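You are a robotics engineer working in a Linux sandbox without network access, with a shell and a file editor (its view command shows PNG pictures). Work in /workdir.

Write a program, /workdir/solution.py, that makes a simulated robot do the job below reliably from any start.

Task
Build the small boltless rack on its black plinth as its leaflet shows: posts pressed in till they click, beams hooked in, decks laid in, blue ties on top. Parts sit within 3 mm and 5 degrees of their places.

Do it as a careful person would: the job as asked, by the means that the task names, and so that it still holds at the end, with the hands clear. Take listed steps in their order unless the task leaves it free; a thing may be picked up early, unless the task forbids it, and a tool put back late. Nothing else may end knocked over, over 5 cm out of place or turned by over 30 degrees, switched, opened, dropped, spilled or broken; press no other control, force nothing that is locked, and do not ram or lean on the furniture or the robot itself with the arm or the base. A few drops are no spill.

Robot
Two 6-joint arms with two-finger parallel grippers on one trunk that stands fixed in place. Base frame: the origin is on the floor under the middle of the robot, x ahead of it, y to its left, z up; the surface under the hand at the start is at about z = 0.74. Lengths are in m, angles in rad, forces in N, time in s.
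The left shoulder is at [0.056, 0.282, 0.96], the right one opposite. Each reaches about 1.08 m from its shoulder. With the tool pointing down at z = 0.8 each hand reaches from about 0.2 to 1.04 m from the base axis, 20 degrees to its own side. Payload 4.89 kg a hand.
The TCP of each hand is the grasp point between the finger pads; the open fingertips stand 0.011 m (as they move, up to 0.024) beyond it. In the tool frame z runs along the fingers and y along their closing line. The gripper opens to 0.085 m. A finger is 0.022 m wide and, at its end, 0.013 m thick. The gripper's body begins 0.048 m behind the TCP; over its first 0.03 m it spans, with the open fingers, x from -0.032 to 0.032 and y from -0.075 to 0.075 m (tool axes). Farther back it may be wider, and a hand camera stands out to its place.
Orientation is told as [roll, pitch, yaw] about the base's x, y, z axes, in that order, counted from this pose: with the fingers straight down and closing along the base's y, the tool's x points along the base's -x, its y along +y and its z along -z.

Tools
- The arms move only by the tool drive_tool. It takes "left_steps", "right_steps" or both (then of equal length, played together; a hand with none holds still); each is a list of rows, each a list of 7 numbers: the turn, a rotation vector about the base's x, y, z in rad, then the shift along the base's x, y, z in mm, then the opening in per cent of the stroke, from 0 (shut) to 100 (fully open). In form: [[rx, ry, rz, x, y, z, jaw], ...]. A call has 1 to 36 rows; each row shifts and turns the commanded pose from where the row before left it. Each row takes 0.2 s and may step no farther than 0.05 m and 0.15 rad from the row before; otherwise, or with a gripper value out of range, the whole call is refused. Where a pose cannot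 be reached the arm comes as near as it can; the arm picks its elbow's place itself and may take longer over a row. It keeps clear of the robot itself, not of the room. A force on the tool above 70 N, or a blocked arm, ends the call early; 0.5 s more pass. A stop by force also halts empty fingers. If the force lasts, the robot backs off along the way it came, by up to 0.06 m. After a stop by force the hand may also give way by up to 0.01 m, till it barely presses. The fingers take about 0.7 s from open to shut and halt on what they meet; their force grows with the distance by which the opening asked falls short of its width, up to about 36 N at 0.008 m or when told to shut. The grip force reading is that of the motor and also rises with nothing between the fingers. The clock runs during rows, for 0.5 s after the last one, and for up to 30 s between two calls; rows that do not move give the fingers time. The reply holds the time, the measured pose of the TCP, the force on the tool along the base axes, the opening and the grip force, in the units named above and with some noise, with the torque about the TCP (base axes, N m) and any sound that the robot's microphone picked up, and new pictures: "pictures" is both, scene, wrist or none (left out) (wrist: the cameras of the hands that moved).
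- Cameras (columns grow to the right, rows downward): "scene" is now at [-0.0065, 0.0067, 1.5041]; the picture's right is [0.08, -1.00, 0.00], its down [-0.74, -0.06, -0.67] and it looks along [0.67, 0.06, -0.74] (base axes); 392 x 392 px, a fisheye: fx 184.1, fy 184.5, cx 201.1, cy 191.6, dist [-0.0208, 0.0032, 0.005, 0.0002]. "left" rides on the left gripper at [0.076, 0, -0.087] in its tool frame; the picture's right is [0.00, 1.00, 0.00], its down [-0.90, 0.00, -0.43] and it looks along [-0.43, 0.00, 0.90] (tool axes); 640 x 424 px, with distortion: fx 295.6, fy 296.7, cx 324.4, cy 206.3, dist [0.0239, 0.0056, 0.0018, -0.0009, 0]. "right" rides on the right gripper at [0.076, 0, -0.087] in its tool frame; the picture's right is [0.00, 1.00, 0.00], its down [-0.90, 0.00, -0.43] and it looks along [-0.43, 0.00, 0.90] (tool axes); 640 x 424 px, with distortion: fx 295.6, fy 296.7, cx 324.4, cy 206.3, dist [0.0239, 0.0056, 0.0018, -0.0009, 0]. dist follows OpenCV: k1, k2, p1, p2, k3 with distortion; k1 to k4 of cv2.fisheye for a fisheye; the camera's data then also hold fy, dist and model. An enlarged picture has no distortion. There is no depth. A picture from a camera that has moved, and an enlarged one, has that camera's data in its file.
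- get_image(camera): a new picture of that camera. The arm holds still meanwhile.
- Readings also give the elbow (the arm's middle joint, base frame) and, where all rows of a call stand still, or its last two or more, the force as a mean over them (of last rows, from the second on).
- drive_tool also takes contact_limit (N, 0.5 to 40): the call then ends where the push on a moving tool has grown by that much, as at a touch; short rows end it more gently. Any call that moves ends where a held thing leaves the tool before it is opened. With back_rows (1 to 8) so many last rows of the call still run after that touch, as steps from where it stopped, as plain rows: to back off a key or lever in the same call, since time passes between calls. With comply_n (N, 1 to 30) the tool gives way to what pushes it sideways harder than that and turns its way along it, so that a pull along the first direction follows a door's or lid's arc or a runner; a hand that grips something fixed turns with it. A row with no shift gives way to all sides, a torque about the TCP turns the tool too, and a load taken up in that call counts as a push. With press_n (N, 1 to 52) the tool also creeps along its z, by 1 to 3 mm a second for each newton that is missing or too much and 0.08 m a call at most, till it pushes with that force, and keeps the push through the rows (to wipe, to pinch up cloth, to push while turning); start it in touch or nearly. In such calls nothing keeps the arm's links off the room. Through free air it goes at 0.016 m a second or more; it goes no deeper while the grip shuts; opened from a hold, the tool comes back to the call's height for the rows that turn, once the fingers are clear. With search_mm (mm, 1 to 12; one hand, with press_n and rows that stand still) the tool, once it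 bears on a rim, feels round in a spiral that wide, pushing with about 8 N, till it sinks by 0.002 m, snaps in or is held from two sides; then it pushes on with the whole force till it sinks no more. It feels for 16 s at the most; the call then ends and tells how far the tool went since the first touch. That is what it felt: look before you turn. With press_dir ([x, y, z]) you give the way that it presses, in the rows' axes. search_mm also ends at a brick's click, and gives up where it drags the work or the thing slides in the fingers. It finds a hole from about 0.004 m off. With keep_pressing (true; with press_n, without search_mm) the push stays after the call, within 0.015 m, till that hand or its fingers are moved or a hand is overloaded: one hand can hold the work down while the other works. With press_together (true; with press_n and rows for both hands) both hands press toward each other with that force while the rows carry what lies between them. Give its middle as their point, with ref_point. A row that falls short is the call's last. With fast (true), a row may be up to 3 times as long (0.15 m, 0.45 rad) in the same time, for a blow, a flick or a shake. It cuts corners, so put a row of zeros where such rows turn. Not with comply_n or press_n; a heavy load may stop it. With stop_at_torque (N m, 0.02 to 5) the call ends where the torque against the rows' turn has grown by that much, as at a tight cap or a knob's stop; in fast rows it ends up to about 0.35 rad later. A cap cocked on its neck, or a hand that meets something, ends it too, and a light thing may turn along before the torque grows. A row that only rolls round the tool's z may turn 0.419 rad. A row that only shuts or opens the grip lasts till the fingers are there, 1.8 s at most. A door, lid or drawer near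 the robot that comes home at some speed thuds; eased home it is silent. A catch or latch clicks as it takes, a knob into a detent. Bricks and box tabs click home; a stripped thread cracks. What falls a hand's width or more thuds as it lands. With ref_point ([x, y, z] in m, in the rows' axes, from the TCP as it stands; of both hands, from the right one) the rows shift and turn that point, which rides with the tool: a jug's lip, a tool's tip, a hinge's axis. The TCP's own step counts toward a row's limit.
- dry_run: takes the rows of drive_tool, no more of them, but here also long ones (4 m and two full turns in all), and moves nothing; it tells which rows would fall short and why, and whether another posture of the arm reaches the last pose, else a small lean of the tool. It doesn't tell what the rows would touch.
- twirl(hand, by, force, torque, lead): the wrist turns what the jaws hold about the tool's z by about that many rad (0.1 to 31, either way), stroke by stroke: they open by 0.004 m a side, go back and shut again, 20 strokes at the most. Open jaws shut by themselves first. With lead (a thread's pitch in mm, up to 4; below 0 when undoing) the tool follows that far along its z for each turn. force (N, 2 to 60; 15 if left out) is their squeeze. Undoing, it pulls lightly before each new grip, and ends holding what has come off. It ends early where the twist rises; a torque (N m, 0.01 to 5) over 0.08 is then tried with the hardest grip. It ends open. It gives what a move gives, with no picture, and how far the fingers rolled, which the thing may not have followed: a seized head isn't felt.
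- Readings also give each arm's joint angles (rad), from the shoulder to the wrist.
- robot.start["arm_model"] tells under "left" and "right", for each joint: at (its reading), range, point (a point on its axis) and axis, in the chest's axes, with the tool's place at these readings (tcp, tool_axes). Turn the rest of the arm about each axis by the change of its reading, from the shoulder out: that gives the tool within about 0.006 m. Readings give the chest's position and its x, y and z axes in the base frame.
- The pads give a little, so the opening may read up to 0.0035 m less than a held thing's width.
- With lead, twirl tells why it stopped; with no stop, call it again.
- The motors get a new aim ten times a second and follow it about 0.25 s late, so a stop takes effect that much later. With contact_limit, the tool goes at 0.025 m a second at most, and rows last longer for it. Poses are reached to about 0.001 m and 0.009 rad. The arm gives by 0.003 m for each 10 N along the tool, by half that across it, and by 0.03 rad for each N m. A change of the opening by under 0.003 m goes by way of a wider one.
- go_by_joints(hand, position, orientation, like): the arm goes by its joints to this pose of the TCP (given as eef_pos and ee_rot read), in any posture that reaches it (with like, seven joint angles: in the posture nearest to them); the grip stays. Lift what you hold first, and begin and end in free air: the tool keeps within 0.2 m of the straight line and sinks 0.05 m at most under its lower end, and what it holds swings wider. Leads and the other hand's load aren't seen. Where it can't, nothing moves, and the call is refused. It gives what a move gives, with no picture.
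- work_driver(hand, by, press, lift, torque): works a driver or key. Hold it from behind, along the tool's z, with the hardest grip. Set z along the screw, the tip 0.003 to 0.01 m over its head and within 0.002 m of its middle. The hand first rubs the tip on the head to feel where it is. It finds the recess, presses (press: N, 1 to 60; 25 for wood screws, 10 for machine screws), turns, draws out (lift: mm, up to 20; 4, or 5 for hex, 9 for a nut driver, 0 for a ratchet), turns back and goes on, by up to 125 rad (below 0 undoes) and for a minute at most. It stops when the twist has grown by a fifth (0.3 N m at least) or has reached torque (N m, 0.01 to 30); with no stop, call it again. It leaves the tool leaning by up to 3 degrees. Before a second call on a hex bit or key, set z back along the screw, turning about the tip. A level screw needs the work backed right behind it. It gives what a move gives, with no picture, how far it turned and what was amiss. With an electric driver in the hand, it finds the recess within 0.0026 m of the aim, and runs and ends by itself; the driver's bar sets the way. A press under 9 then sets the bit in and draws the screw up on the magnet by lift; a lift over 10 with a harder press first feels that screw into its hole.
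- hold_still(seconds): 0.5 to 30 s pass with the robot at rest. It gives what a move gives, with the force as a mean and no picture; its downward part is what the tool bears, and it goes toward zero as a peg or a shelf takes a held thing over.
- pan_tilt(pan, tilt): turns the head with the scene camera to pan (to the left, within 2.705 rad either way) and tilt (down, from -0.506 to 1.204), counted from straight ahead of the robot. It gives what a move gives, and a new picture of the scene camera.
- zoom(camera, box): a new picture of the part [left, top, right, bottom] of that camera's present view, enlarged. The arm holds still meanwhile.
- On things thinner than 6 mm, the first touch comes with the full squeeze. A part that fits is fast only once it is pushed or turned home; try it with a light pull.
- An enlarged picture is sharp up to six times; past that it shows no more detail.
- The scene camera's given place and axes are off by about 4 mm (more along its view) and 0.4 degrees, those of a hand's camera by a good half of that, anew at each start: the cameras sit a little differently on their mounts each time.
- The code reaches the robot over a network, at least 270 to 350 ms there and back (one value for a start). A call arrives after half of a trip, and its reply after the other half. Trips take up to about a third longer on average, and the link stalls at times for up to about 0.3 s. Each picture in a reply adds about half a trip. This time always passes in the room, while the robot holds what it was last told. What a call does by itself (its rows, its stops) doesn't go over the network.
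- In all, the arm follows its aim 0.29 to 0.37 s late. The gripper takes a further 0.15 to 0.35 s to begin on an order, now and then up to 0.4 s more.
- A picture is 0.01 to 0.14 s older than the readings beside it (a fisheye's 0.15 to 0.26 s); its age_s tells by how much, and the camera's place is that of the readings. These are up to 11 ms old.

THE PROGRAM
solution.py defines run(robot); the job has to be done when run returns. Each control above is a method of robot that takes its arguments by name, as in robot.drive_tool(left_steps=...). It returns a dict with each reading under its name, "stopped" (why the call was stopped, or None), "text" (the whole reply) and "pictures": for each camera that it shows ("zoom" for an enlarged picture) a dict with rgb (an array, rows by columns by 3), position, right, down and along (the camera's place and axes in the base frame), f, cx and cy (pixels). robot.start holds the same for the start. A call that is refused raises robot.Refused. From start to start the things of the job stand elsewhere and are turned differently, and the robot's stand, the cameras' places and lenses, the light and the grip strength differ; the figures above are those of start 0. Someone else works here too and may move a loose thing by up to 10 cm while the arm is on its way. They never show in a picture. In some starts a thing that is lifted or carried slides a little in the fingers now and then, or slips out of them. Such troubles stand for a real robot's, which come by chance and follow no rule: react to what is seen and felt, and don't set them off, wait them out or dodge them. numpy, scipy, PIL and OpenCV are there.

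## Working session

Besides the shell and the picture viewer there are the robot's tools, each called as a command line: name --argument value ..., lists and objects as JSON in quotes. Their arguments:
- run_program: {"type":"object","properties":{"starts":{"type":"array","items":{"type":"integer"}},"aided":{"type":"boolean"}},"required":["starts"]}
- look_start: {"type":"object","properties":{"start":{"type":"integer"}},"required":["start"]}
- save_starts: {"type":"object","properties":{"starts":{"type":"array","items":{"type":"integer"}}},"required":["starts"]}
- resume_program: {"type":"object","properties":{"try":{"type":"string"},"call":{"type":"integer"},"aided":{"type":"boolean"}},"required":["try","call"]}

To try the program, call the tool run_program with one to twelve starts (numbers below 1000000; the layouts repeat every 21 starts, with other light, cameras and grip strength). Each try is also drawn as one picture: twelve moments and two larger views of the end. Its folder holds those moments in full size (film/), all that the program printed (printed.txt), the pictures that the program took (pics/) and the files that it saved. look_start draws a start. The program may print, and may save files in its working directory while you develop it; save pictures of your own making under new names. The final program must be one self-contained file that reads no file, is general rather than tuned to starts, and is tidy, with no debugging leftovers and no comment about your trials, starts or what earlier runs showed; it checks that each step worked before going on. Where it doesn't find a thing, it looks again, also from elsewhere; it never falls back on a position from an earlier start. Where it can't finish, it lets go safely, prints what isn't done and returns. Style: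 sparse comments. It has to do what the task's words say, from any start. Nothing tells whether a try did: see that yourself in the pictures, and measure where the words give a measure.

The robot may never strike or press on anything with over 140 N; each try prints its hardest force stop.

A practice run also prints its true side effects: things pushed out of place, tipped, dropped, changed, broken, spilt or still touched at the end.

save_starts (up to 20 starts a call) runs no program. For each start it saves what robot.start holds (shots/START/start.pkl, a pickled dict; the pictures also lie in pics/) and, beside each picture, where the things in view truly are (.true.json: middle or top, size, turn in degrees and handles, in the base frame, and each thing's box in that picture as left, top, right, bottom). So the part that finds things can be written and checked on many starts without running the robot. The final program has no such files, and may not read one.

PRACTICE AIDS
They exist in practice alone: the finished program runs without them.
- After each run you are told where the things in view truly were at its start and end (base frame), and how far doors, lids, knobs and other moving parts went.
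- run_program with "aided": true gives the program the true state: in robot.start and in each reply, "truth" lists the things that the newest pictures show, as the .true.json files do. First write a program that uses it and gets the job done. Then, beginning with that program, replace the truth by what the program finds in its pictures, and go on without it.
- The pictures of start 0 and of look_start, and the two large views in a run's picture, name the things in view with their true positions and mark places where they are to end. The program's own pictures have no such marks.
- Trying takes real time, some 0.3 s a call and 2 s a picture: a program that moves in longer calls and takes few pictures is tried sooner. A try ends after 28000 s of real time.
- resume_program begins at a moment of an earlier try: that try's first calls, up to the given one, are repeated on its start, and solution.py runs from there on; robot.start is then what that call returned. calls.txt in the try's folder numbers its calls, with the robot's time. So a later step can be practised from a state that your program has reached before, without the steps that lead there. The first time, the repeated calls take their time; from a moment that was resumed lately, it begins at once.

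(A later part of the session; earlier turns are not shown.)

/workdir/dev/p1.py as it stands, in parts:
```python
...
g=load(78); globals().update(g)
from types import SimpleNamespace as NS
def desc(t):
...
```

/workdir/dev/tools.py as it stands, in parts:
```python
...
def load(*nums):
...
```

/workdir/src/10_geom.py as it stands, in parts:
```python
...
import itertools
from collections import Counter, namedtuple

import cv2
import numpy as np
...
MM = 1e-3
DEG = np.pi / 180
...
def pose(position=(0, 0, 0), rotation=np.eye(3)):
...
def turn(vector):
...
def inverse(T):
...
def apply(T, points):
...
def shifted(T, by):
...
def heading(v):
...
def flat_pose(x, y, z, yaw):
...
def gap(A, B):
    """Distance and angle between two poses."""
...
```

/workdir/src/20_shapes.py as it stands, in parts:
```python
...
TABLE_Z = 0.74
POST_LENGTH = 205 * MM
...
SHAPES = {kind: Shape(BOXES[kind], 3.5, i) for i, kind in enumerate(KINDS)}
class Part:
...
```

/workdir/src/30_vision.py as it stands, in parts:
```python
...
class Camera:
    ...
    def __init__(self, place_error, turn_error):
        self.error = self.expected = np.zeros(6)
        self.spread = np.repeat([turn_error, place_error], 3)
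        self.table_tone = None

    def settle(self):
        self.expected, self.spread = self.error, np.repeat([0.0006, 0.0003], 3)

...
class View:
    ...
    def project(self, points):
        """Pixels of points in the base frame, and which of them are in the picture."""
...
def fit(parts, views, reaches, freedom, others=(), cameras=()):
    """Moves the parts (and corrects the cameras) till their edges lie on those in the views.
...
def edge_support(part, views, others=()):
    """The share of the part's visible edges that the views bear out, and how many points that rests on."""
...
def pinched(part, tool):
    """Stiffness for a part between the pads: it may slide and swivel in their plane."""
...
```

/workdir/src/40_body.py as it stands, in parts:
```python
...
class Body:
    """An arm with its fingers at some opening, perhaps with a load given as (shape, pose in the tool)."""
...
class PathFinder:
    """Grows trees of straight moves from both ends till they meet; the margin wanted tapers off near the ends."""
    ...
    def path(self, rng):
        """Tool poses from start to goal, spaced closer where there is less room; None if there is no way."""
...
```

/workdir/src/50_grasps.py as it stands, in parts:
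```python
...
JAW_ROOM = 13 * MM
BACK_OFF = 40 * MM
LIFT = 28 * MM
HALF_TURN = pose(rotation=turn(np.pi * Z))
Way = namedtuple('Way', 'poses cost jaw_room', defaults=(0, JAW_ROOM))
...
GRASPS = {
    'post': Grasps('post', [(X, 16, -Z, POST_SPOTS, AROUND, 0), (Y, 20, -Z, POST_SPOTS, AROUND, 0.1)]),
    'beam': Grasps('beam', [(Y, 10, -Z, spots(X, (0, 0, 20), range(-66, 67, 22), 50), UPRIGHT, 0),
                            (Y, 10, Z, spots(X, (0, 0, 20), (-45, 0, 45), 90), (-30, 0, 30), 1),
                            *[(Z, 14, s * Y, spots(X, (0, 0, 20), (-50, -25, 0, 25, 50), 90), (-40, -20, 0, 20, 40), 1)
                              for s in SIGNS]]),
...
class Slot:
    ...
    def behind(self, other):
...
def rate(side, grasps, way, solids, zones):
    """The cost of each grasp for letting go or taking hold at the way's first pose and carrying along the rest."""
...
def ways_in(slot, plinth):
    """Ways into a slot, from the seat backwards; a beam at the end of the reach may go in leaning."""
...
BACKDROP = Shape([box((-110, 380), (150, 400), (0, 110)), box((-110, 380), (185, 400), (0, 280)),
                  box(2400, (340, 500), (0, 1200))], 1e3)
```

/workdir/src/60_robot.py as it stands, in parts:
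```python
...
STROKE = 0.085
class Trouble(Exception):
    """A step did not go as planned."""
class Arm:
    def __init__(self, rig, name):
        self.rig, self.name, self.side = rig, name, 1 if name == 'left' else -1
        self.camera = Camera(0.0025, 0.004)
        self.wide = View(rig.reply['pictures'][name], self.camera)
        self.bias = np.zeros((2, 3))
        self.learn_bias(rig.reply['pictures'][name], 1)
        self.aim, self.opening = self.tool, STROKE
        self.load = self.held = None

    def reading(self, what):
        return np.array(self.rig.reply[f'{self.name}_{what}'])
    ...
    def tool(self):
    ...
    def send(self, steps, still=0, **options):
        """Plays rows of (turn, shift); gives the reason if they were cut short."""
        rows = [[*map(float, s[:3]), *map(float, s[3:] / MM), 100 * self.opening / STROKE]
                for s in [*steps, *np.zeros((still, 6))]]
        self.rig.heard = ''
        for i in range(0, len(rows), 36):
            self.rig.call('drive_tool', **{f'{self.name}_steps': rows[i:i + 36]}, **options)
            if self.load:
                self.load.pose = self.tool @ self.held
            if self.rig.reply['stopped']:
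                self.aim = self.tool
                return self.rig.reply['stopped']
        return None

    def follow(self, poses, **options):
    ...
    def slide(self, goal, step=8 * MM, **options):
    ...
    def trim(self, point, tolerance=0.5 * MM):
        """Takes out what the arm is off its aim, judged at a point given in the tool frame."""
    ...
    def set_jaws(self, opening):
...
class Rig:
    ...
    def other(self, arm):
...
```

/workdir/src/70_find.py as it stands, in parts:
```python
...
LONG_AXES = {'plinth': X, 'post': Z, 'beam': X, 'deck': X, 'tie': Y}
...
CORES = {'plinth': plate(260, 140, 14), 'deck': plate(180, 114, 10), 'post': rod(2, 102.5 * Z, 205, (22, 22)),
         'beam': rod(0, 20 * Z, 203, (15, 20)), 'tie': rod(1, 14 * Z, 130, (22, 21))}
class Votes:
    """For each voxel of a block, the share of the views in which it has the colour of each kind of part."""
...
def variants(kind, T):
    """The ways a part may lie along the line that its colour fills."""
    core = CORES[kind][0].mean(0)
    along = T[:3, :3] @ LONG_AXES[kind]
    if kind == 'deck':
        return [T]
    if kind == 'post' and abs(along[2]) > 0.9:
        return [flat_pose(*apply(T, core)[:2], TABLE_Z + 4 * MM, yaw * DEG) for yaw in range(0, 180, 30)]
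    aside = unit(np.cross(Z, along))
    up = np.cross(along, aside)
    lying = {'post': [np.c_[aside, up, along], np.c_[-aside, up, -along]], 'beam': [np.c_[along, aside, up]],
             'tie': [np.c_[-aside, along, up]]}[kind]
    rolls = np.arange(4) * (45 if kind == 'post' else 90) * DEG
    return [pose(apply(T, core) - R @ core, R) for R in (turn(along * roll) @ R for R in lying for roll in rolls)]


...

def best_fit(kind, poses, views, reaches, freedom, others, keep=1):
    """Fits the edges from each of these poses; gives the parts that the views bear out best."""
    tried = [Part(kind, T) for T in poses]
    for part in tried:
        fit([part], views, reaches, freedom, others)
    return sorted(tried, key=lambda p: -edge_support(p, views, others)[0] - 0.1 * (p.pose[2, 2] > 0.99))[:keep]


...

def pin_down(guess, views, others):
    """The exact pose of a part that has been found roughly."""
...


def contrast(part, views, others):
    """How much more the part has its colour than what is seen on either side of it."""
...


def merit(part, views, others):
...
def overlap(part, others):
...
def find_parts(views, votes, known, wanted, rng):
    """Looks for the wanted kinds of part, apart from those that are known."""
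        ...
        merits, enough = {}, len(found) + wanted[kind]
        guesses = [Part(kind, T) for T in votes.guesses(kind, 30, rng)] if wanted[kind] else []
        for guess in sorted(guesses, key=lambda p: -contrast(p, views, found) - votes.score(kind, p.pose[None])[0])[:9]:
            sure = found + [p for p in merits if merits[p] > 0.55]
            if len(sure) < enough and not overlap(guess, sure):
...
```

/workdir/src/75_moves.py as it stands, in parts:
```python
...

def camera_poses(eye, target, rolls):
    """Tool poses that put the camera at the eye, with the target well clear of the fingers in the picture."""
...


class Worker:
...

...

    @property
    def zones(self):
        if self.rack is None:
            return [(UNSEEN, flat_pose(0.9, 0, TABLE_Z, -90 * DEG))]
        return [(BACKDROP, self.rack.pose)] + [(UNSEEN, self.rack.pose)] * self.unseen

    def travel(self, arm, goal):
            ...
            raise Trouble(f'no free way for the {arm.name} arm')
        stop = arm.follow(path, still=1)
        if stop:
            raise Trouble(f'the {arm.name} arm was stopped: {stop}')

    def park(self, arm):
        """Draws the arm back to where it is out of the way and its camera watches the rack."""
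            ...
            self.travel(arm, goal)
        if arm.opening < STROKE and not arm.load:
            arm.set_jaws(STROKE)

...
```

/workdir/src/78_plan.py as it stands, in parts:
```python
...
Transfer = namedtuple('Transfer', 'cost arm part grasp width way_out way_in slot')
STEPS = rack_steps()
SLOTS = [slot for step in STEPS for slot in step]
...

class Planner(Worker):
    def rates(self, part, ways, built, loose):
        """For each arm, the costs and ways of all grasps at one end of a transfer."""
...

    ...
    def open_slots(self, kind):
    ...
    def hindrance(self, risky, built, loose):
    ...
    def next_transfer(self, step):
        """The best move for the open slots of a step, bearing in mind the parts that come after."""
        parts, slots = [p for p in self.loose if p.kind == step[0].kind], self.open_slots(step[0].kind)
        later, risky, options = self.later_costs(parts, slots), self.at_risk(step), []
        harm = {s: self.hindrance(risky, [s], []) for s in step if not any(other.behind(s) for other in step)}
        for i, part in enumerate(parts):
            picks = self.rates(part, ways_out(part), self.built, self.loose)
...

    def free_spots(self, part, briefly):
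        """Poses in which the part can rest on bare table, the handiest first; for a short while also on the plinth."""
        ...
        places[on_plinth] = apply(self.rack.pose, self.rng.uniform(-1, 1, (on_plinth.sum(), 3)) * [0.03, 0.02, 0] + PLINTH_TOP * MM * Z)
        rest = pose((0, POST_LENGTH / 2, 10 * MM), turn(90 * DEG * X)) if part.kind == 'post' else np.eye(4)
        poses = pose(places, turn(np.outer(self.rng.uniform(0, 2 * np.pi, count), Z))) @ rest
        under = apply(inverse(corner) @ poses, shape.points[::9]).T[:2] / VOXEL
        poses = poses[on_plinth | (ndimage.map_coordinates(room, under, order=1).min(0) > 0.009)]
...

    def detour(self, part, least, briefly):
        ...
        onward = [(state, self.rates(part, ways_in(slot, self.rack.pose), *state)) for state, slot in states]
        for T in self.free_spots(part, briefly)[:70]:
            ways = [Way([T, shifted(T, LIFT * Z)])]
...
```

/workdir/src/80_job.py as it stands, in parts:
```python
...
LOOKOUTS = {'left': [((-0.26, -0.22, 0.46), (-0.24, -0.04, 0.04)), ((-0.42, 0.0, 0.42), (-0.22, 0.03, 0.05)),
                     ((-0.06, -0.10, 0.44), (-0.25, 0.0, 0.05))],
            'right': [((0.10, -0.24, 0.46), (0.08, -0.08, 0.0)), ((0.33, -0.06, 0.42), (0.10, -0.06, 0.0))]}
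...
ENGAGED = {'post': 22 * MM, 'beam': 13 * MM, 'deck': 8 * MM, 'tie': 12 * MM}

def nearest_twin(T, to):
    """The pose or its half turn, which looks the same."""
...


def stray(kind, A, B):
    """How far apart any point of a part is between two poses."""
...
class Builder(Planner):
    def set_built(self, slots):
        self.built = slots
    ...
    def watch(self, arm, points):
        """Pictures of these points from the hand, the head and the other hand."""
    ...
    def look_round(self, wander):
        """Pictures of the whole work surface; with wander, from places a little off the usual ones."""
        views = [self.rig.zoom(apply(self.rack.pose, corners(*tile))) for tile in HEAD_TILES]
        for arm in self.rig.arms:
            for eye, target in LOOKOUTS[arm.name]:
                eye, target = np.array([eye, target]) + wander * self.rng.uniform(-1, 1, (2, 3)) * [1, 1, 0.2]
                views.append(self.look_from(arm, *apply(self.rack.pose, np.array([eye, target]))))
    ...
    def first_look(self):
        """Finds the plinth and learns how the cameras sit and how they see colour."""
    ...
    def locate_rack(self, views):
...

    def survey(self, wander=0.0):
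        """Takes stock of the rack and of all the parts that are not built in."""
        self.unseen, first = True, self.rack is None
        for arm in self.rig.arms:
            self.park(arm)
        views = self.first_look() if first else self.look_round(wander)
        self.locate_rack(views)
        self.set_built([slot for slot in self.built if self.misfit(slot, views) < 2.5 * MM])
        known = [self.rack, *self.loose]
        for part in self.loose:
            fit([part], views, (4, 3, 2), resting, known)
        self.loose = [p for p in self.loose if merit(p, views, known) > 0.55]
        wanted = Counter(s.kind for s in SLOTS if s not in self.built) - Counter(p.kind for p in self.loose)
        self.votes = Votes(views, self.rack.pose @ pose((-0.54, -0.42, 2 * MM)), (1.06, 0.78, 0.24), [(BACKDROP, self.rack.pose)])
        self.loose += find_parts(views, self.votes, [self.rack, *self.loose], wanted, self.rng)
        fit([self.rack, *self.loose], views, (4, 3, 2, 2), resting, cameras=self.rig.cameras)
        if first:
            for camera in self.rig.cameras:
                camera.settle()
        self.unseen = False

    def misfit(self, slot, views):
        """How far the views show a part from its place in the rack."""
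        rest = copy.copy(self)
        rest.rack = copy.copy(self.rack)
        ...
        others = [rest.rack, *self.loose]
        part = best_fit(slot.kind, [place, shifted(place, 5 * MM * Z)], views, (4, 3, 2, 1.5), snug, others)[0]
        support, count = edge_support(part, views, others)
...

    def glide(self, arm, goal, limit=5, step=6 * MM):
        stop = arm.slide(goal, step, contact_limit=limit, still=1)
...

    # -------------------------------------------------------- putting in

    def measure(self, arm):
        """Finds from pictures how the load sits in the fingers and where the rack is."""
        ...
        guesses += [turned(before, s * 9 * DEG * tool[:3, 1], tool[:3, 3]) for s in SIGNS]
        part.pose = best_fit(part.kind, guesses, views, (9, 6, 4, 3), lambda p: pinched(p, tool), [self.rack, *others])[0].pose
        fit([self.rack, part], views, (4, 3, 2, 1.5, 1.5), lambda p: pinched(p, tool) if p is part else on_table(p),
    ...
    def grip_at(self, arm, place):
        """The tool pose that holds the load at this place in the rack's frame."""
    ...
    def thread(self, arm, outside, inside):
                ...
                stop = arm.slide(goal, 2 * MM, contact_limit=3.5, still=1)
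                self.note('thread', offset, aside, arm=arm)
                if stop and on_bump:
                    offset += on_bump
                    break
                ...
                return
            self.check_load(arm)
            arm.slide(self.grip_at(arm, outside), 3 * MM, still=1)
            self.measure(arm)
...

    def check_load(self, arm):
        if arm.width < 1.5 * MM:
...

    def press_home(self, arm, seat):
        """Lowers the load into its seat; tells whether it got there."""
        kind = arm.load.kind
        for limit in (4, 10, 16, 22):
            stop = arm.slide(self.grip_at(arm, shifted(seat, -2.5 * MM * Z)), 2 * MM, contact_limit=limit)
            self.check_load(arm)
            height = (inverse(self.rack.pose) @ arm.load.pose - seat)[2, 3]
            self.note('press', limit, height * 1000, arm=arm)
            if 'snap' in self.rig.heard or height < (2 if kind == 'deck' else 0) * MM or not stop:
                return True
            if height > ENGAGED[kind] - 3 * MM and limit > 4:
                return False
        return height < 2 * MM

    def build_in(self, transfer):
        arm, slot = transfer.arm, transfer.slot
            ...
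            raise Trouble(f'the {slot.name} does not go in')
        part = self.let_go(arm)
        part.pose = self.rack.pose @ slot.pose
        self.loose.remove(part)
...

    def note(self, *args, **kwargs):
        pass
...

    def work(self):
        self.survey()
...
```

```bash
cd /workdir && python3 - <<'EOF'
s=open('src/70_find.py').read()
a=s.index('def pin_down('); b=s.index('def contrast(')
s=s[:a]+'''def pin_down(guess, views, others, stages=((9, 6, 4), (6, 4, 3), (5, 4, 3, 2))):
    """The exact pose of a part that is known roughly."""
    kind, T, others = guess.kind, guess.pose, [p for p in others if p is not guess]
    views = [v for v in views if v.project(apply(T, CORES[kind][0]))[1].mean() > 0.2]
    for reaches in stages:
        along = T[:3, :3] @ LONG_AXES[kind]
        poses = [shifted(T, s * 9 * MM * along) for s in (0, -1, 1)] + variants(kind, T)
        T = best_fit(kind, poses, views, reaches, resting, others).pose
    return Part(kind, min((T, T @ HALF_TURN), key=lambda twin: gap(twin, guess.pose)[1]))


'''+s[b:]
s=s.replace('''def best_fit(kind, poses, views, reaches, freedom, others, keep=1):
    """Fits the edges from each of these poses; gives the parts that the views bear out best."""''','''def best_fit(kind, poses, views, reaches, freedom, others):
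    """Fits the edges from each of these poses; gives the part that the views bear out best."""''')
s=s.replace("return sorted(tried, key=lambda p: -edge_support(p, views, others)[0] - 0.1 * (p.pose[2, 2] > 0.99))[:keep]","return max(tried, key=lambda p: edge_support(p, views, others)[0] + 0.1 * (p.pose[2, 2] > 0.99))")
s=s.replace('''    if kind == 'deck':
        return [T]
    if kind == 'post' and abs(along[2]) > 0.9:
        return [flat_pose(*apply(T, core)[:2], TABLE_Z + 4 * MM, yaw * DEG) for yaw in range(0, 180, 30)]
''','''    if kind == 'deck':
        return []
    if kind == 'post' and abs(along[2]) > 0.9:
        foot = apply(T, core) - core
        foot[2] = np.clip(foot[2], TABLE_Z, TABLE_Z + 18 * MM)
        return [flat_pose(*foot, heading(T[:, 0]) + yaw * DEG) for yaw in range(0, 180, 30)]
''')
s=s.replace('''        guesses = [Part(kind, T) for T in votes.guesses(kind, 30, rng)] if wanted[kind] else []
''','''        guesses = [Part(kind, T) for T in votes.guesses(kind, 30, rng)] if wanted[kind] else []
        guesses = [guess for guess in guesses if not overlap(guess, found)]
''')
open('src/70_find.py','w').write(s)

s=open('src/78_plan.py').read()
s=s.replace('''class Planner(Worker):
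''','''def resting_poses(kind):
    """The ways a part can lie on a level surface, with its middle over the origin."""
    rolls = [turn(LONG_AXES[kind] * quarter * 90 * DEG) for quarter in {'deck': [0], 'beam': [0, 1, 3]}.get(kind, range(4))]
    turns = [np.eye(3)] + [turn(90 * DEG * X) @ R for R in rolls[::2]] if kind == 'post' else rolls
    shape = SHAPES[kind]
    return np.array([pose(-(R @ shape.middle) * [1, 1, 0] - Z * (shape.points @ R[2]).min(), R) for R in turns])


class Planner(Worker):
''')
a=s.index("        rest = pose((0, POST_LENGTH / 2"); b=s.index("        under = apply(")
s=s[:a]+"        poses = pose(places, turn(np.outer(self.rng.uniform(0, 2 * np.pi, count), Z))) @ self.rng.choice(rests, count)\n"+s[b:]
s=s.replace("def free_spots(self, part, briefly):","def free_spots(self, part, rests, briefly):")
s=s.replace("        for T in self.free_spots(part, briefly)[:70]:","""        rests = resting_poses(part.kind)
        for T in self.free_spots(part, rests[1:] if part.kind == 'post' else rests[:1], briefly)[:70]:""")
s+='''
    def onward(self, arm, slots):
        """Where the load can go as it is held: into one of these slots, or else onto a free spot."""
        part, grasp = arm.load, inverse(arm.held)
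        held = SimpleNamespace(poses=grasp[None], widths=np.array([arm.width]))
        options = [(way, slot) for slot in slots if slot.kind == part.kind for way in ways_in(slot, self.rack.pose)]
        options += [(Way([T, shifted(T, LIFT * Z)], 8 + 3 * T[0, 3]), None)
                    for T in self.free_spots(part, resting_poses(part.kind), True)[:300]]
        solids = self.solids(arm)[:-1]
        costs = [rate(arm.side, held, way, solids, self.zones)[0] + way.cost for way, _ in options]
        if not np.isfinite(costs).any():
            raise Trouble(f'no place to put the {part.kind} down')
        return Transfer(min(costs), arm, part, grasp, arm.width, None, *options[np.argmin(costs)])

    def shun(self, transfer):
        """Makes the grasps that are like this one dearer."""
        moves = inverse(transfer.grasp) @ GRASPS[transfer.part.kind].poses
        alike = (moves[:, 0, 0] > 0.95) & (moves[:, 1, 1] > 0.95) & (np.linalg.norm(moves[:, :3, 3], axis=1) < 0.02)
        transfer.part.shunned = transfer.part.shunned + 2.5 * alike
'''
s=s.replace("""        parts, slots = [p for p in self.loose if p.kind == step[0].kind], self.open_slots(step[0].kind)
""","""        parts, slots = [p for p in self.loose if p.kind == step[0].kind], self.open_slots(step[0].kind)
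        if not parts:
            raise Trouble(f'no loose {step[0].kind} is to be seen')
""")
s=s.replace("harm = {s: self.hindrance(risky, [s], []) for s in step if not any(other.behind(s) for other in step)}","harm = {s: self.hindrance(risky, [s], []) for s in hindmost(step)}")
s=s.replace('''def resting_poses(kind):''','''def hindmost(slots):
    return [s for s in slots if not any(other.behind(s) for other in slots)]


def resting_poses(kind):''')
open('src/78_plan.py','w').write(s)

s=open('src/10_geom.py').read()
s=s.replace("from collections import Counter, namedtuple\n","from collections import Counter, namedtuple\nfrom types import SimpleNamespace\n")
open('src/10_geom.py','w').write(s)

s=open('src/60_robot.py').read()
s=s.replace("        self.rig.heard = ''\n        for i in","        for i in")
s=s.replace("        self.load = self.held = None\n","        self.load = self.held = None\n        self.trail = []\n")
open('src/60_robot.py','w').write(s)

s=open('src/75_moves.py').read()
s=s.replace('''        stop = arm.follow(path, still=1)
        if stop:
            raise Trouble(f'the {arm.name} arm was stopped: {stop}')
''','''        arm.trail = []
        stop = arm.follow(path, still=1)
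        self.check_load(arm)
        if stop:
            raise Trouble(f'the {arm.name} arm was stopped: {stop}')
        arm.trail = [goal]

    def glide(self, arm, goal):
        """A straight, careful move that is noted, so that the hand can go back the same way."""
        stop = arm.slide(goal, 6 * MM, contact_limit=5, still=1)
        self.check_load(arm)
        if stop:
            raise Trouble(f'the {arm.name} hand was stopped: {stop}')
        arm.trail.append(goal)

    def withdraw(self, arm):
        while arm.trail:
            arm.slide(arm.trail.pop(), 4 * MM, contact_limit=12, still=1)

    def check_load(self, arm):
        if arm.load and arm.width < 1.5 * MM:
            part, arm.load = arm.load, None
            self.loose.remove(part)
            arm.trail = [backed_off(arm.aim)]
            raise Trouble(f'the {part.kind} slipped out of the fingers')
''')
s=s.replace('''def camera_poses(''','''def backed_off(tool, share=1.0):
    return shifted(tool, -share * BACK_OFF * tool[:3, 2])


def camera_poses(''')
s=s.replace('''        if arm.opening < STROKE and not arm.load:''','''        if arm.opening < STROKE:''')
open('src/75_moves.py','w').write(s)

s=open('src/80_job.py').read()
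a=s.index('def nearest_twin'); b=s.index('def stray')
s=s[:a]+s[b:]
s=s.replace('''        for arm in self.rig.arms:
            for eye, target in LOOKOUTS[arm.name]:
''','''        for arm in self.free_arms:
            for eye, target in LOOKOUTS[arm.name]:
''')
s=s.replace('''    def set_built(self, slots):''','''    @property
    def free_arms(self):
        return [arm for arm in self.rig.arms if not arm.load]

    def set_built(self, slots):''')
a=s.index('    def survey('); b=s.index('    def misfit(')
s=s[:a]+'''    def survey(self, wander=0.0):
        """Takes stock of the rack and of all the parts that are not built in."""
        self.unseen, first = True, not self.rig.head.settled
        for arm in self.free_arms:
            self.park(arm)
        views = self.first_look() if first else self.look_round(wander)
        self.locate_rack(views)
        self.set_built([slot for slot in self.built if self.misfit(slot, views) < 2.5 * MM])
        held = [arm.load for arm in self.rig.arms if arm.load]
        lying, known = [p for p in self.loose if p not in held], [self.rack, *self.loose]
        for part in lying:
            fit([part], views, (4, 3, 2), resting, known)
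        self.loose = held + [p for p in lying if merit(p, views, known) > 0.5 or edge_support(p, views, known)[1] < 60]
        wanted = Counter(s.kind for s in SLOTS if s not in self.built) - Counter(p.kind for p in self.loose)
        self.votes = Votes(views, self.rack.pose @ pose((-0.54, -0.42, 2 * MM)), (1.06, 0.78, 0.24), [(BACKDROP, self.rack.pose)])
        self.loose += find_parts(views, self.votes, [self.rack, *self.loose], wanted, self.rng)
        fit([self.rack, *self.loose[len(held):]], views, (4, 3, 2, 2), resting, held, self.rig.cameras)
        if first:
            for camera in self.rig.cameras:
                camera.settle()
        self.unseen = False
        self.note('survey', dict(wanted), dict(Counter(p.kind for p in self.loose)), len(self.built), views=views)

'''+s[b:]
s=s.replace("views, (4, 3, 2, 1.5), snug, others)[0]","views, (4, 3, 2, 1.5), snug, others)")
s=s.replace("lambda p: pinched(p, tool), [self.rack, *others])[0].pose","lambda p: pinched(p, tool), [self.rack, *others]).pose")
a=s.index('    def glide('); b=s.index('    # -------------------------------------------------------- putting in')
s=s[:a]+'''    def approach(self, transfer):
        """Brings the open hand before the part and looks closely; gives the grip, or None if the plan no longer fits."""
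        arm, part, before = transfer.arm, transfer.part, transfer.part.pose
        grip = transfer.way_out.poses[0] @ transfer.grasp
        self.park(self.rig.other(arm))
        loaded = Body(arm.side, transfer.width, (part.shape, inverse(transfer.grasp)))
        carry = PathFinder(loaded, shifted(grip, LIFT * Z), transfer.way_in.poses[-1] @ transfer.grasp,
                           [s for s in self.solids(arm) if s[1] is not before], self.zones)
        if carry.path(self.rng) is None:
            self.shun(transfer)
            return None
        arm.set_jaws(transfer.width + transfer.way_out.jaw_room)
        self.travel(arm, backed_off(grip))
        views, known = self.watch(arm, apply(before, part.shape.points)), [self.rack, *self.loose]
        part.pose = pin_down(part, views, known, ((7, 5, 3), (5, 3, 2, 2))).pose
        support = edge_support(part, views, known)[0]
        self.note('prelook', inverse(before) @ part.pose, support, views=views)
        if support < 0.3:
            self.loose.remove(part)
            raise Trouble(f'the {part.kind} is not where it was')
        return part.pose @ inverse(before) @ grip if stray(part.kind, before, part.pose) < 5 * MM else None

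    def take(self, transfer, grip):
        arm, part = transfer.arm, transfer.part
        self.glide(arm, backed_off(grip, 0.7))
        self.glide(arm, grip)
        arm.trim(0 * Z, 1.2 * MM)
        opening = arm.opening
        arm.set_jaws(0)
        if abs(arm.width - transfer.width) > 4 * MM or arm.width < 1.5 * MM:
            arm.set_jaws(opening)
            raise Trouble(f'the fingers missed the {part.kind}')
        arm.load, arm.held, arm.trail = part, inverse(transfer.grasp), []
        stop = arm.slide(shifted(arm.aim, LIFT * Z), 6 * MM, contact_limit=15, still=1)
        self.check_load(arm)
        if stop:
            arm.slide(grip, 2 * MM, contact_limit=20)
            self.let_go(arm)
            raise Trouble(f'the {part.kind} does not come free')

'''+s[b:]
a=s.index('    def check_load('); b=s.index('    def build_in(')
s=s[:a]+'''    def press_home(self, arm, seat):
        """Lowers the load into its seat, harder in stages; tells whether it got there."""
        kind, self.rig.heard = arm.load.kind, ''
        for depth, limit in ((2.5, 4), (4, 7), (6.5, 9), (9, 9)):
            arm.slide(self.grip_at(arm, shifted(seat, -depth * MM * Z)), 2 * MM, contact_limit=limit, still=1)
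            self.check_load(arm)
            height = (inverse(self.rack.pose) @ arm.load.pose - seat)[2, 3]
            self.note('press', limit, height * 1000, arm=arm)
            if 'snap' in self.rig.heard or kind == 'deck' and height < 2 * MM:
                return True
            if height > ENGAGED[kind] - 3 * MM and limit > 4:
                break
        return False

'''+s[b:]
s=s.replace('''            self.check_load(arm)
            arm.slide(self.grip_at(arm, outside), 3 * MM, still=1)''','''            arm.slide(self.grip_at(arm, outside), 3 * MM, still=1)''')
s=s.replace('''                self.note('thread', offset, aside, arm=arm)
''','''                self.note('thread', offset, aside, arm=arm)
                self.check_load(arm)
''')
a=s.index('        part = self.let_go(arm)\n'); b=s.index('    def note(')
s=s[:a]+'''        self.loose.remove(self.let_go(arm))
        self.set_built(self.built + [slot])
        views = self.watch(arm, apply(self.rack.pose @ slot.pose, SHAPES[slot.kind].points))
        fit([self.rack], views, (3, 2), on_table, self.loose)
        self.note('placed', views=views)
        if self.misfit(slot, views) > 2.5 * MM:
            raise Trouble(f'the {slot.name} does not sit right')

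    def set_down(self, transfer):
        arm, (spot, above) = transfer.arm, transfer.way_in.poses
        self.travel(arm, above @ inverse(arm.held))
        with suppress(Trouble):
            self.measure(arm)
            self.glide(arm, above @ inverse(arm.held))
        if arm.load:
            arm.slide(shifted(spot, -8 * MM * Z) @ inverse(arm.held), 2 * MM, contact_limit=3)
            self.let_go(arm)

    def let_go(self, arm):
        part, arm.load = arm.load, None
        arm.set_jaws(arm.width + JAW_ROOM)
        arm.trail = [backed_off(arm.aim)]
        self.withdraw(arm)
        return part

'''+s[b:]
a=s.index('    def work(self):')
s=s[:a]+'''    def deliver(self, transfer):
        if transfer.slot:
            self.build_in(transfer)
        else:
            self.set_down(transfer)

    def move_one(self, slots, tries_with_load):
        """Brings one part a step further."""
        for arm in self.rig.arms:
            if arm.load:
                self.park(self.rig.other(arm))
                transfer = self.onward(arm, hindmost(slots) if tries_with_load < 2 else [])
                self.note('onward', transfer=transfer)
                return self.deliver(transfer)
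        transfer = self.next_transfer(slots)
        self.note('transfer', transfer=transfer)
        try:
            grip = self.approach(transfer)
            if grip is not None:
                self.take(transfer, grip)
                self.deliver(transfer)
        except Trouble:
            self.shun(transfer)
            raise

    def work(self):
        """Goes through the leaflet; after a setback, and at the end, it takes stock anew."""
        setbacks, tries_with_load, fresh = 0, 0, False
        for _ in range(70):
            steps = [[s for s in step if s not in self.built] for step in STEPS]
            try:
                if not fresh:
                    for arm in self.rig.arms:
                        self.withdraw(arm)
                    self.survey(0.06 * bool(setbacks))
                    fresh = True
                elif any(steps):
                    self.move_one(next(step for step in steps if step), tries_with_load)
                    fresh = len(self.built) < len(SLOTS)
                else:
                    return
            except Trouble as trouble:
                print('Setback:', trouble)
                setbacks, fresh = setbacks + 1, False
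                tries_with_load = tries_with_load + 1 if len(self.free_arms) < 2 else 0
                if setbacks > 4:
                    return

    def stand_clear(self):
        for arm in self.rig.arms:
            with suppress(Trouble):
                self.withdraw(arm)
                if arm.load:
                    self.set_down(self.onward(arm, []))
                self.park(arm)


def run(robot):
    builder = Builder(robot)
    builder.work()
    builder.stand_clear()
    missing = [slot.name for slot in SLOTS if slot not in builder.built]
    print('Not done: ' + ', '.join(missing) if missing else 'The rack is built.')
'''
open('src/80_job.py','w').write(s)
s=open('src/10_geom.py').read()
s=s.replace("from types import","from contextlib import suppress\nfrom types import")
open('src/10_geom.py','w').write(s)
s=open('src/30_vision.py').read()
s=s.replace("        self.table_tone = None\n","        self.table_tone, self.settled = None, False\n")
s=s.replace("self.expected, self.spread = self.error, np.repeat([0.0006, 0.0003], 3)","self.expected, self.spread, self.settled = self.error, np.repeat([0.0006, 0.0003], 3), True")
open('src/30_vision.py','w').write(s)
EOF
cat dev/f1.py; dev/mk.sh dev/log.py
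```

```text
from tools import *
g=load(70); globals().update(g)
def err(p,parts):
    q=min((q for q in parts if q.kind==p.kind),key=lambda q:np.linalg.norm(q.middle-p.middle))
    a=min(gap(p.pose,q.pose@F)[1] for F in (np.eye(4),HALF_TURN))
    return np.linalg.norm(q.middle-p.middle)*1000,np.degrees(a)
for s in map(int,sys.argv[1:]):
    rng=np.random.default_rng(0)
    V,cams,parts,tr=survey_data(g,s); V=V[4:]
    t=time.time()
    for c in cams.values(): c.table_tone=table_tone([v for v in V if v.camera is c],np.array([0.82,0,0.74]))
    print([(c.table_tone*100).round().astype(int).tolist() for c in cams.values()],end=' ')
    own=find_plinth(V[2:5],rng); H=[v for v in V if v.who!='scene']; rack=find_plinth(H,rng)
    eye=inverse(V[2].pose); cams['scene'].error=np.r_[np.cross(unit(apply(eye,rack.middle)),unit(apply(eye,own.middle)))*-1,0,0,0]
    fit([rack],V,(8,6,4,3,2,2),on_table,cameras=list(cams.values()))
    log=[]; g['DEBUG']=lambda p,sup,a,b: log.append('%s%s %.2f/%.2f'%(p.kind[0],'(%d,%d)'%err(p,parts),sup,a))
    F=find_parts(V,rack,[],['post','beam']*4+['deck','tie']*2,rng)
    fit([rack]+F,V,(4,3,2,2),lambda p:on_table(p) if p is rack else level(p) if levelled(p) else free(p),cameras=list(cams.values()))
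    print('==',s,'%.1fs'%(time.time()-t),len(F),'max %.1f'%max(err(p,parts)[0] for p in F),(np.mean([p.middle-min(parts,key=lambda q:np.linalg.norm(q.middle-p.middle)).middle for p in F],0)*1000).round(1))
    print('  ',' '.join(l for l in log if float(l.split()[1][:4])<0.7))
    pickle.dump(([(p.kind,p.pose) for p in [rack]+F],{k:c.error for k,c in cams.items()}),open(f'/tmp/found{s}.pkl','wb'))
1700 solution.py
```

run_program --starts '[21,22,24,29]'

```text
start 21: the program crashed; ended at 620 s after 301 calls; force stops 0; side effects: cr beam00 is still touched; picture: runs/016_start21/film.png
truly, at the start (base frame, m): rack plinth middle [0.898, -0.072, 0.759], turned -93.0 degrees; rack beam middle [0.654, -0.085, 0.761], turned -90.0 degrees; rack beam middle [0.691, -0.085, 0.761], turned -90.0 degrees; rack deck middle [0.701, -0.324, 0.757], turned -84.0 degrees; rack beam middle [0.728, -0.085, 0.761], turned -90.0 degrees; rack beam middle [0.765, -0.085, 0.761], turned -90.0 degrees; rack deck middle [0.899, -0.308, 0.757], turned -4.0 degrees; end tie middle [0.674, 0.18, 0.75], turned -6.0 degrees; end tie middle [0.753, 0.123, 0.75], turned 13.0 degrees; rack post middle [1.021, 0.044, 0.842], turned -97.0 degrees; rack post middle [0.86, 0.163, 0.85], turned -116.0 degrees; rack post middle [1.043, 0.107, 0.842], turned -161.0 degrees; rack post middle [0.883, 0.22, 0.85], turned -25.0 degrees
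truly, at the end (base frame, m): rack plinth middle [0.898, -0.072, 0.759], turned -93.0 degrees; rack beam middle [0.907, -0.071, 0.877], turned -94.0 degrees; rack beam middle [0.691, -0.085, 0.761], turned -90.0 degrees; rack deck middle [0.701, -0.324, 0.757], turned -84.0 degrees; rack beam middle [0.728, -0.085, 0.761], turned -90.0 degrees; rack beam middle [0.765, -0.085, 0.761], turned -90.0 degrees; rack deck middle [0.899, -0.308, 0.757], turned -4.0 degrees; end tie middle [0.674, 0.18, 0.75], turned -6.0 degrees; end tie middle [0.753, 0.123, 0.75], turned 13.0 degrees; rack post middle [0.84, -0.179, 0.859], turned -93.0 degrees; rack post middle [0.944, -0.184, 0.859], turned -92.0 degrees; rack post middle [0.852, 0.041, 0.859], turned 88.0 degrees; rack post middle [0.956, 0.035, 0.859], turned -94.0 degrees; counter rack leaflet middle [1.141, -0.238, 0.873], turned -91.0 degrees; lip balm box middle [1.215, 0.065, 0.779], turned -92.0 degrees; lip balm box middle [1.219, 0.135, 0.779], turned -85.0 degrees
Setback: the lower far beam does not go in
Traceback (most recent call last):
  File "solution.py", line 1656, in run
    builder.work()
    ~~~~~~~~~~~~^^
  File "solution.py", line 1634, in work
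    self.move_one(next(step for step in steps if step), tries_with_load)
    ~~~~~~~~~~~~~^^^^^^^^^^^^^^^^^^^^^^^^^^^^^^^^^^^^^^^^^^^^^^^^^^^^^^^
  File "solution.py", line 1609, in move_one
    self.note('onward', transfer=transfer)
    ~~~~~~~~~^^^^^^^^^^^^^^^^^^^^^^^^^^^^^
  File "solution.py", line 1677, in note
    out += [t.slot.name if t.slot else 'DETOUR ' + t.part.kind, t.arm.name, 'cost %.1f' % t.cost, 'from', pp(t.part.pose), 'grasp', pp(G), 'twist %.0f' % np.degrees(gap(t.way_out.poses[0], t.part.pose)[1]),
                                                                                                                                                                         ^^^^^^^^^^^^^^^
AttributeError: 'NoneType' object has no attribute 'poses'

start 22: the program ran to its end; ended at 3547 s after 1058 calls; force stops 0; side effects: none; picture: runs/016_start22/film.png
truly, at the start (base frame, m): rack plinth middle [0.916, -0.188, 0.759], turned -85.0 degrees; rack beam middle [0.621, -0.285, 0.753], turned -88.0 degrees; rack beam middle [0.753, -0.358, 0.753], turned -6.0 degrees; rack deck middle [0.749, -0.474, 0.757], turned 180.0 degrees; rack beam middle [0.728, -0.185, 0.761], turned -90.0 degrees; rack beam middle [0.765, -0.185, 0.761], turned -90.0 degrees; rack deck middle [0.933, -0.45, 0.757], turned -92.0 degrees; end tie middle [0.682, 0.083, 0.75], turned 4.0 degrees; end tie middle [0.773, 0.024, 0.75], turned -12.0 degrees; rack post middle [1.036, -0.019, 0.842], turned -99.0 degrees; rack post middle [0.703, -0.042, 0.842], turned 45.0 degrees; rack post middle [1.093, 0.083, 0.842], turned 61.0 degrees; rack post middle [0.866, 0.072, 0.85], turned 41.0 degrees; white tray middle [0.73, 0.34, 0.76], turned -90.0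 degrees
truly, at the end (base frame, m): rack plinth middle [0.916, -0.188, 0.759], turned -85.0 degrees; rack beam middle [1.006, -0.18, 0.745], turned -87.0 degrees; rack beam middle [0.62, -0.394, 0.753], turned -87.0 degrees; rack deck middle [1.091, 0.187, 0.758], turned -112.0 degrees; rack beam middle [0.632, 0.073, 0.753], turned 108.0 degrees; rack beam middle [0.733, 0.172, 0.753], turned 180.0 degrees; rack deck middle [0.933, -0.45, 0.757], turned -92.0 degrees; end tie middle [0.619, -0.07, 0.75], turned 166.0 degrees; end tie middle [0.933, 0.225, 0.75], turned -90.0 degrees; rack post middle [0.958, -0.073, 0.859], turned -85.0 degrees; rack post middle [0.977, -0.293, 0.859], turned 95.0 degrees; rack post middle [0.855, -0.082, 0.859], turned 95.0 degrees; rack post middle [0.873, -0.302, 0.859], turned -85.0 degrees; white tray middle [0.73, 0.344, 0.76], turned -90.0 degrees
Setback: the lower far beam does not sit right
Setback: the left hand was stopped: stopped in row 6 (left hand): the force on the tool changed by as much as was asked; the commanded pose now lies on the row's line, as far along as the tool got
Setback: no free way for the left arm
Setback: no free way for the left arm
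Setback: no free way for the left arm
Not done: lower far beam, lower near beam, lower deck, upper far beam, upper near beam, upper deck, left tie, right tie

start 24: the program crashed; ended at 349 s after 166 calls; force stops 0; side effects: cr post2 is still touched; picture: runs/016_start24/film.png
truly, at the start (base frame, m): rack plinth middle [0.764, 0.016, 0.759], turned -134.0 degrees; rack beam middle [0.586, 0.2, 0.753], turned 41.0 degrees; rack beam middle [0.641, 0.158, 0.761], turned -135.0 degrees; rack deck middle [0.467, -0.029, 0.757], turned 133.0 degrees; rack beam middle [0.667, 0.132, 0.761], turned -135.0 degrees; rack beam middle [0.693, 0.106, 0.761], turned -135.0 degrees; rack deck middle [0.607, -0.233, 0.757], turned -53.0 degrees; end tie middle [0.765, 0.306, 0.75], turned 89.0 degrees; end tie middle [0.834, 0.243, 0.75], turned 127.0 degrees; rack post middle [0.851, 0.372, 0.842], turned -153.0 degrees; rack post middle [1.103, 0.169, 0.843], turned 145.0 degrees; rack post middle [0.828, 0.095, 0.766], turned -60.0 degrees; rack post middle [0.906, -0.04, 0.842], turned 112.0 degrees; counter rack leaflet middle [0.863, -0.283, 0.873], turned -137.0 degrees
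truly, at the end (base frame, m): rack plinth middle [0.764, 0.016, 0.759], turned -134.0 degrees; rack beam middle [0.586, 0.2, 0.753], turned 41.0 degrees; rack beam middle [0.642, 0.159, 0.761], turned -135.0 degrees; rack deck middle [0.467, -0.029, 0.757], turned 133.0 degrees; rack beam middle [0.667, 0.132, 0.761], turned -135.0 degrees; rack beam middle [0.693, 0.106, 0.761], turned -135.0 degrees; rack deck middle [0.607, -0.233, 0.757], turned -53.0 degrees; end tie middle [0.765, 0.306, 0.75], turned 89.0 degrees; end tie middle [0.834, 0.243, 0.75], turned 127.0 degrees; rack post middle [0.851, 0.372, 0.842], turned -153.0 degrees; rack post middle [1.103, 0.169, 0.843], turned 145.0 degrees; rack post middle [0.871, 0.067, 0.9], turned 46.0 degrees; rack post middle [0.906, -0.04, 0.842], turned 112.0 degrees; lip balm box middle [1.117, -0.106, 0.779], turned -137.0 degrees; counter rack leaflet middle [0.863, -0.283, 0.873], turned -137.0 degrees; lip balm box middle [1.17, -0.059, 0.779], turned -130.0 degrees
Setback: the far left post does not go in
Traceback (most recent call last):
  File "solution.py", line 1656, in run
    builder.work()
    ~~~~~~~~~~~~^^
  File "solution.py", line 1634, in work
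    self.move_one(next(step for step in steps if step), tries_with_load)
    ~~~~~~~~~~~~~^^^^^^^^^^^^^^^^^^^^^^^^^^^^^^^^^^^^^^^^^^^^^^^^^^^^^^^
  File "solution.py", line 1609, in move_one
    self.note('onward', transfer=transfer)
    ~~~~~~~~~^^^^^^^^^^^^^^^^^^^^^^^^^^^^^
  File "solution.py", line 1677, in note
    out += [t.slot.name if t.slot else 'DETOUR ' + t.part.kind, t.arm.name, 'cost %.1f' % t.cost, 'from', pp(t.part.pose), 'grasp', pp(G), 'twist %.0f' % np.degrees(gap(t.way_out.poses[0], t.part.pose)[1]),
                                                                                                                                                                         ^^^^^^^^^^^^^^^
AttributeError: 'NoneType' object has no attribute 'poses'

start 29: the program crashed; ended at 764 s after 349 calls; force stops 0; side effects: cr beam00 is still touched; picture: runs/016_start29/film.png
truly, at the start (base frame, m): rack plinth middle [0.868, -0.056, 0.759], turned -89.0 degrees; rack beam middle [0.623, -0.05, 0.753], turned -94.0 degrees; rack beam middle [0.656, 0.154, 0.753], turned -58.0 degrees; rack deck middle [0.711, -0.327, 0.757], turned -114.0 degrees; rack beam middle [0.729, -0.085, 0.761], turned -90.0 degrees; rack beam middle [0.766, -0.085, 0.761], turned -90.0 degrees; rack deck middle [0.908, -0.315, 0.757], turned -88.0 degrees; end tie middle [0.783, 0.168, 0.75], turned 179.0 degrees; end tie middle [0.74, 0.165, 0.75], turned -2.0 degrees; rack post middle [1.057, 0.215, 0.75], turned 102.0 degrees; rack post middle [0.995, 0.272, 0.842], turned 80.0 degrees; rack post middle [0.861, 0.334, 0.782], turned 91.0 degrees; rack post middle [0.743, 0.066, 0.842], turned 81.0 degrees
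truly, at the end (base frame, m): rack plinth middle [0.868, -0.056, 0.759], turned -89.0 degrees; rack beam middle [0.881, -0.054, 0.872], turned 91.0 degrees; rack beam middle [0.656, 0.154, 0.753], turned -58.0 degrees; rack deck middle [0.711, -0.327, 0.757], turned -114.0 degrees; rack beam middle [0.729, -0.085, 0.761], turned -90.0 degrees; rack beam middle [0.766, -0.085, 0.761], turned -90.0 degrees; rack deck middle [0.908, -0.315, 0.757], turned -88.0 degrees; end tie middle [0.783, 0.168, 0.75], turned 179.0 degrees; end tie middle [0.74, 0.165, 0.75], turned -2.0 degrees; rack post middle [0.922, -0.165, 0.859], turned 91.0 degrees; rack post middle [0.818, -0.166, 0.859], turned 91.0 degrees; rack post middle [0.918, 0.055, 0.859], turned -89.0 degrees; rack post middle [0.814, 0.054, 0.859], turned 90.0 degrees; counter rack leaflet middle [1.119, -0.215, 0.873], turned -85.0 degrees; lip balm box middle [1.215, 0.065, 0.779], turned -92.0 degrees; lip balm box middle [1.219, 0.135, 0.779], turned -85.0 degrees
Setback: no loose post is to be seen
Setback: the lower far beam does not go in
Traceback (most recent call last):
  File "solution.py", line 1656, in run
    builder.work()
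    ~~~~~~~~~~~~^^
  File "solution.py", line 1634, in work
    self.move_one(next(step for step in steps if step), tries_with_load)
    ~~~~~~~~~~~~~^^^^^^^^^^^^^^^^^^^^^^^^^^^^^^^^^^^^^^^^^^^^^^^^^^^^^^^
  File "solution.py", line 1609, in move_one
    self.note('onward', transfer=transfer)
    ~~~~~~~~~^^^^^^^^^^^^^^^^^^^^^^^^^^^^^
  File "solution.py", line 1677, in note
    out += [t.slot.name if t.slot else 'DETOUR ' + t.part.kind, t.arm.name, 'cost %.1f' % t.cost, 'from', pp(t.part.pose), 'grasp', pp(G), 'twist %.0f' % np.degrees(gap(t.way_out.poses[0], t.part.pose)[1]),
                                                                                                                                                                         ^^^^^^^^^^^^^^^
AttributeError: 'NoneType' object has no attribute 'poses'
```

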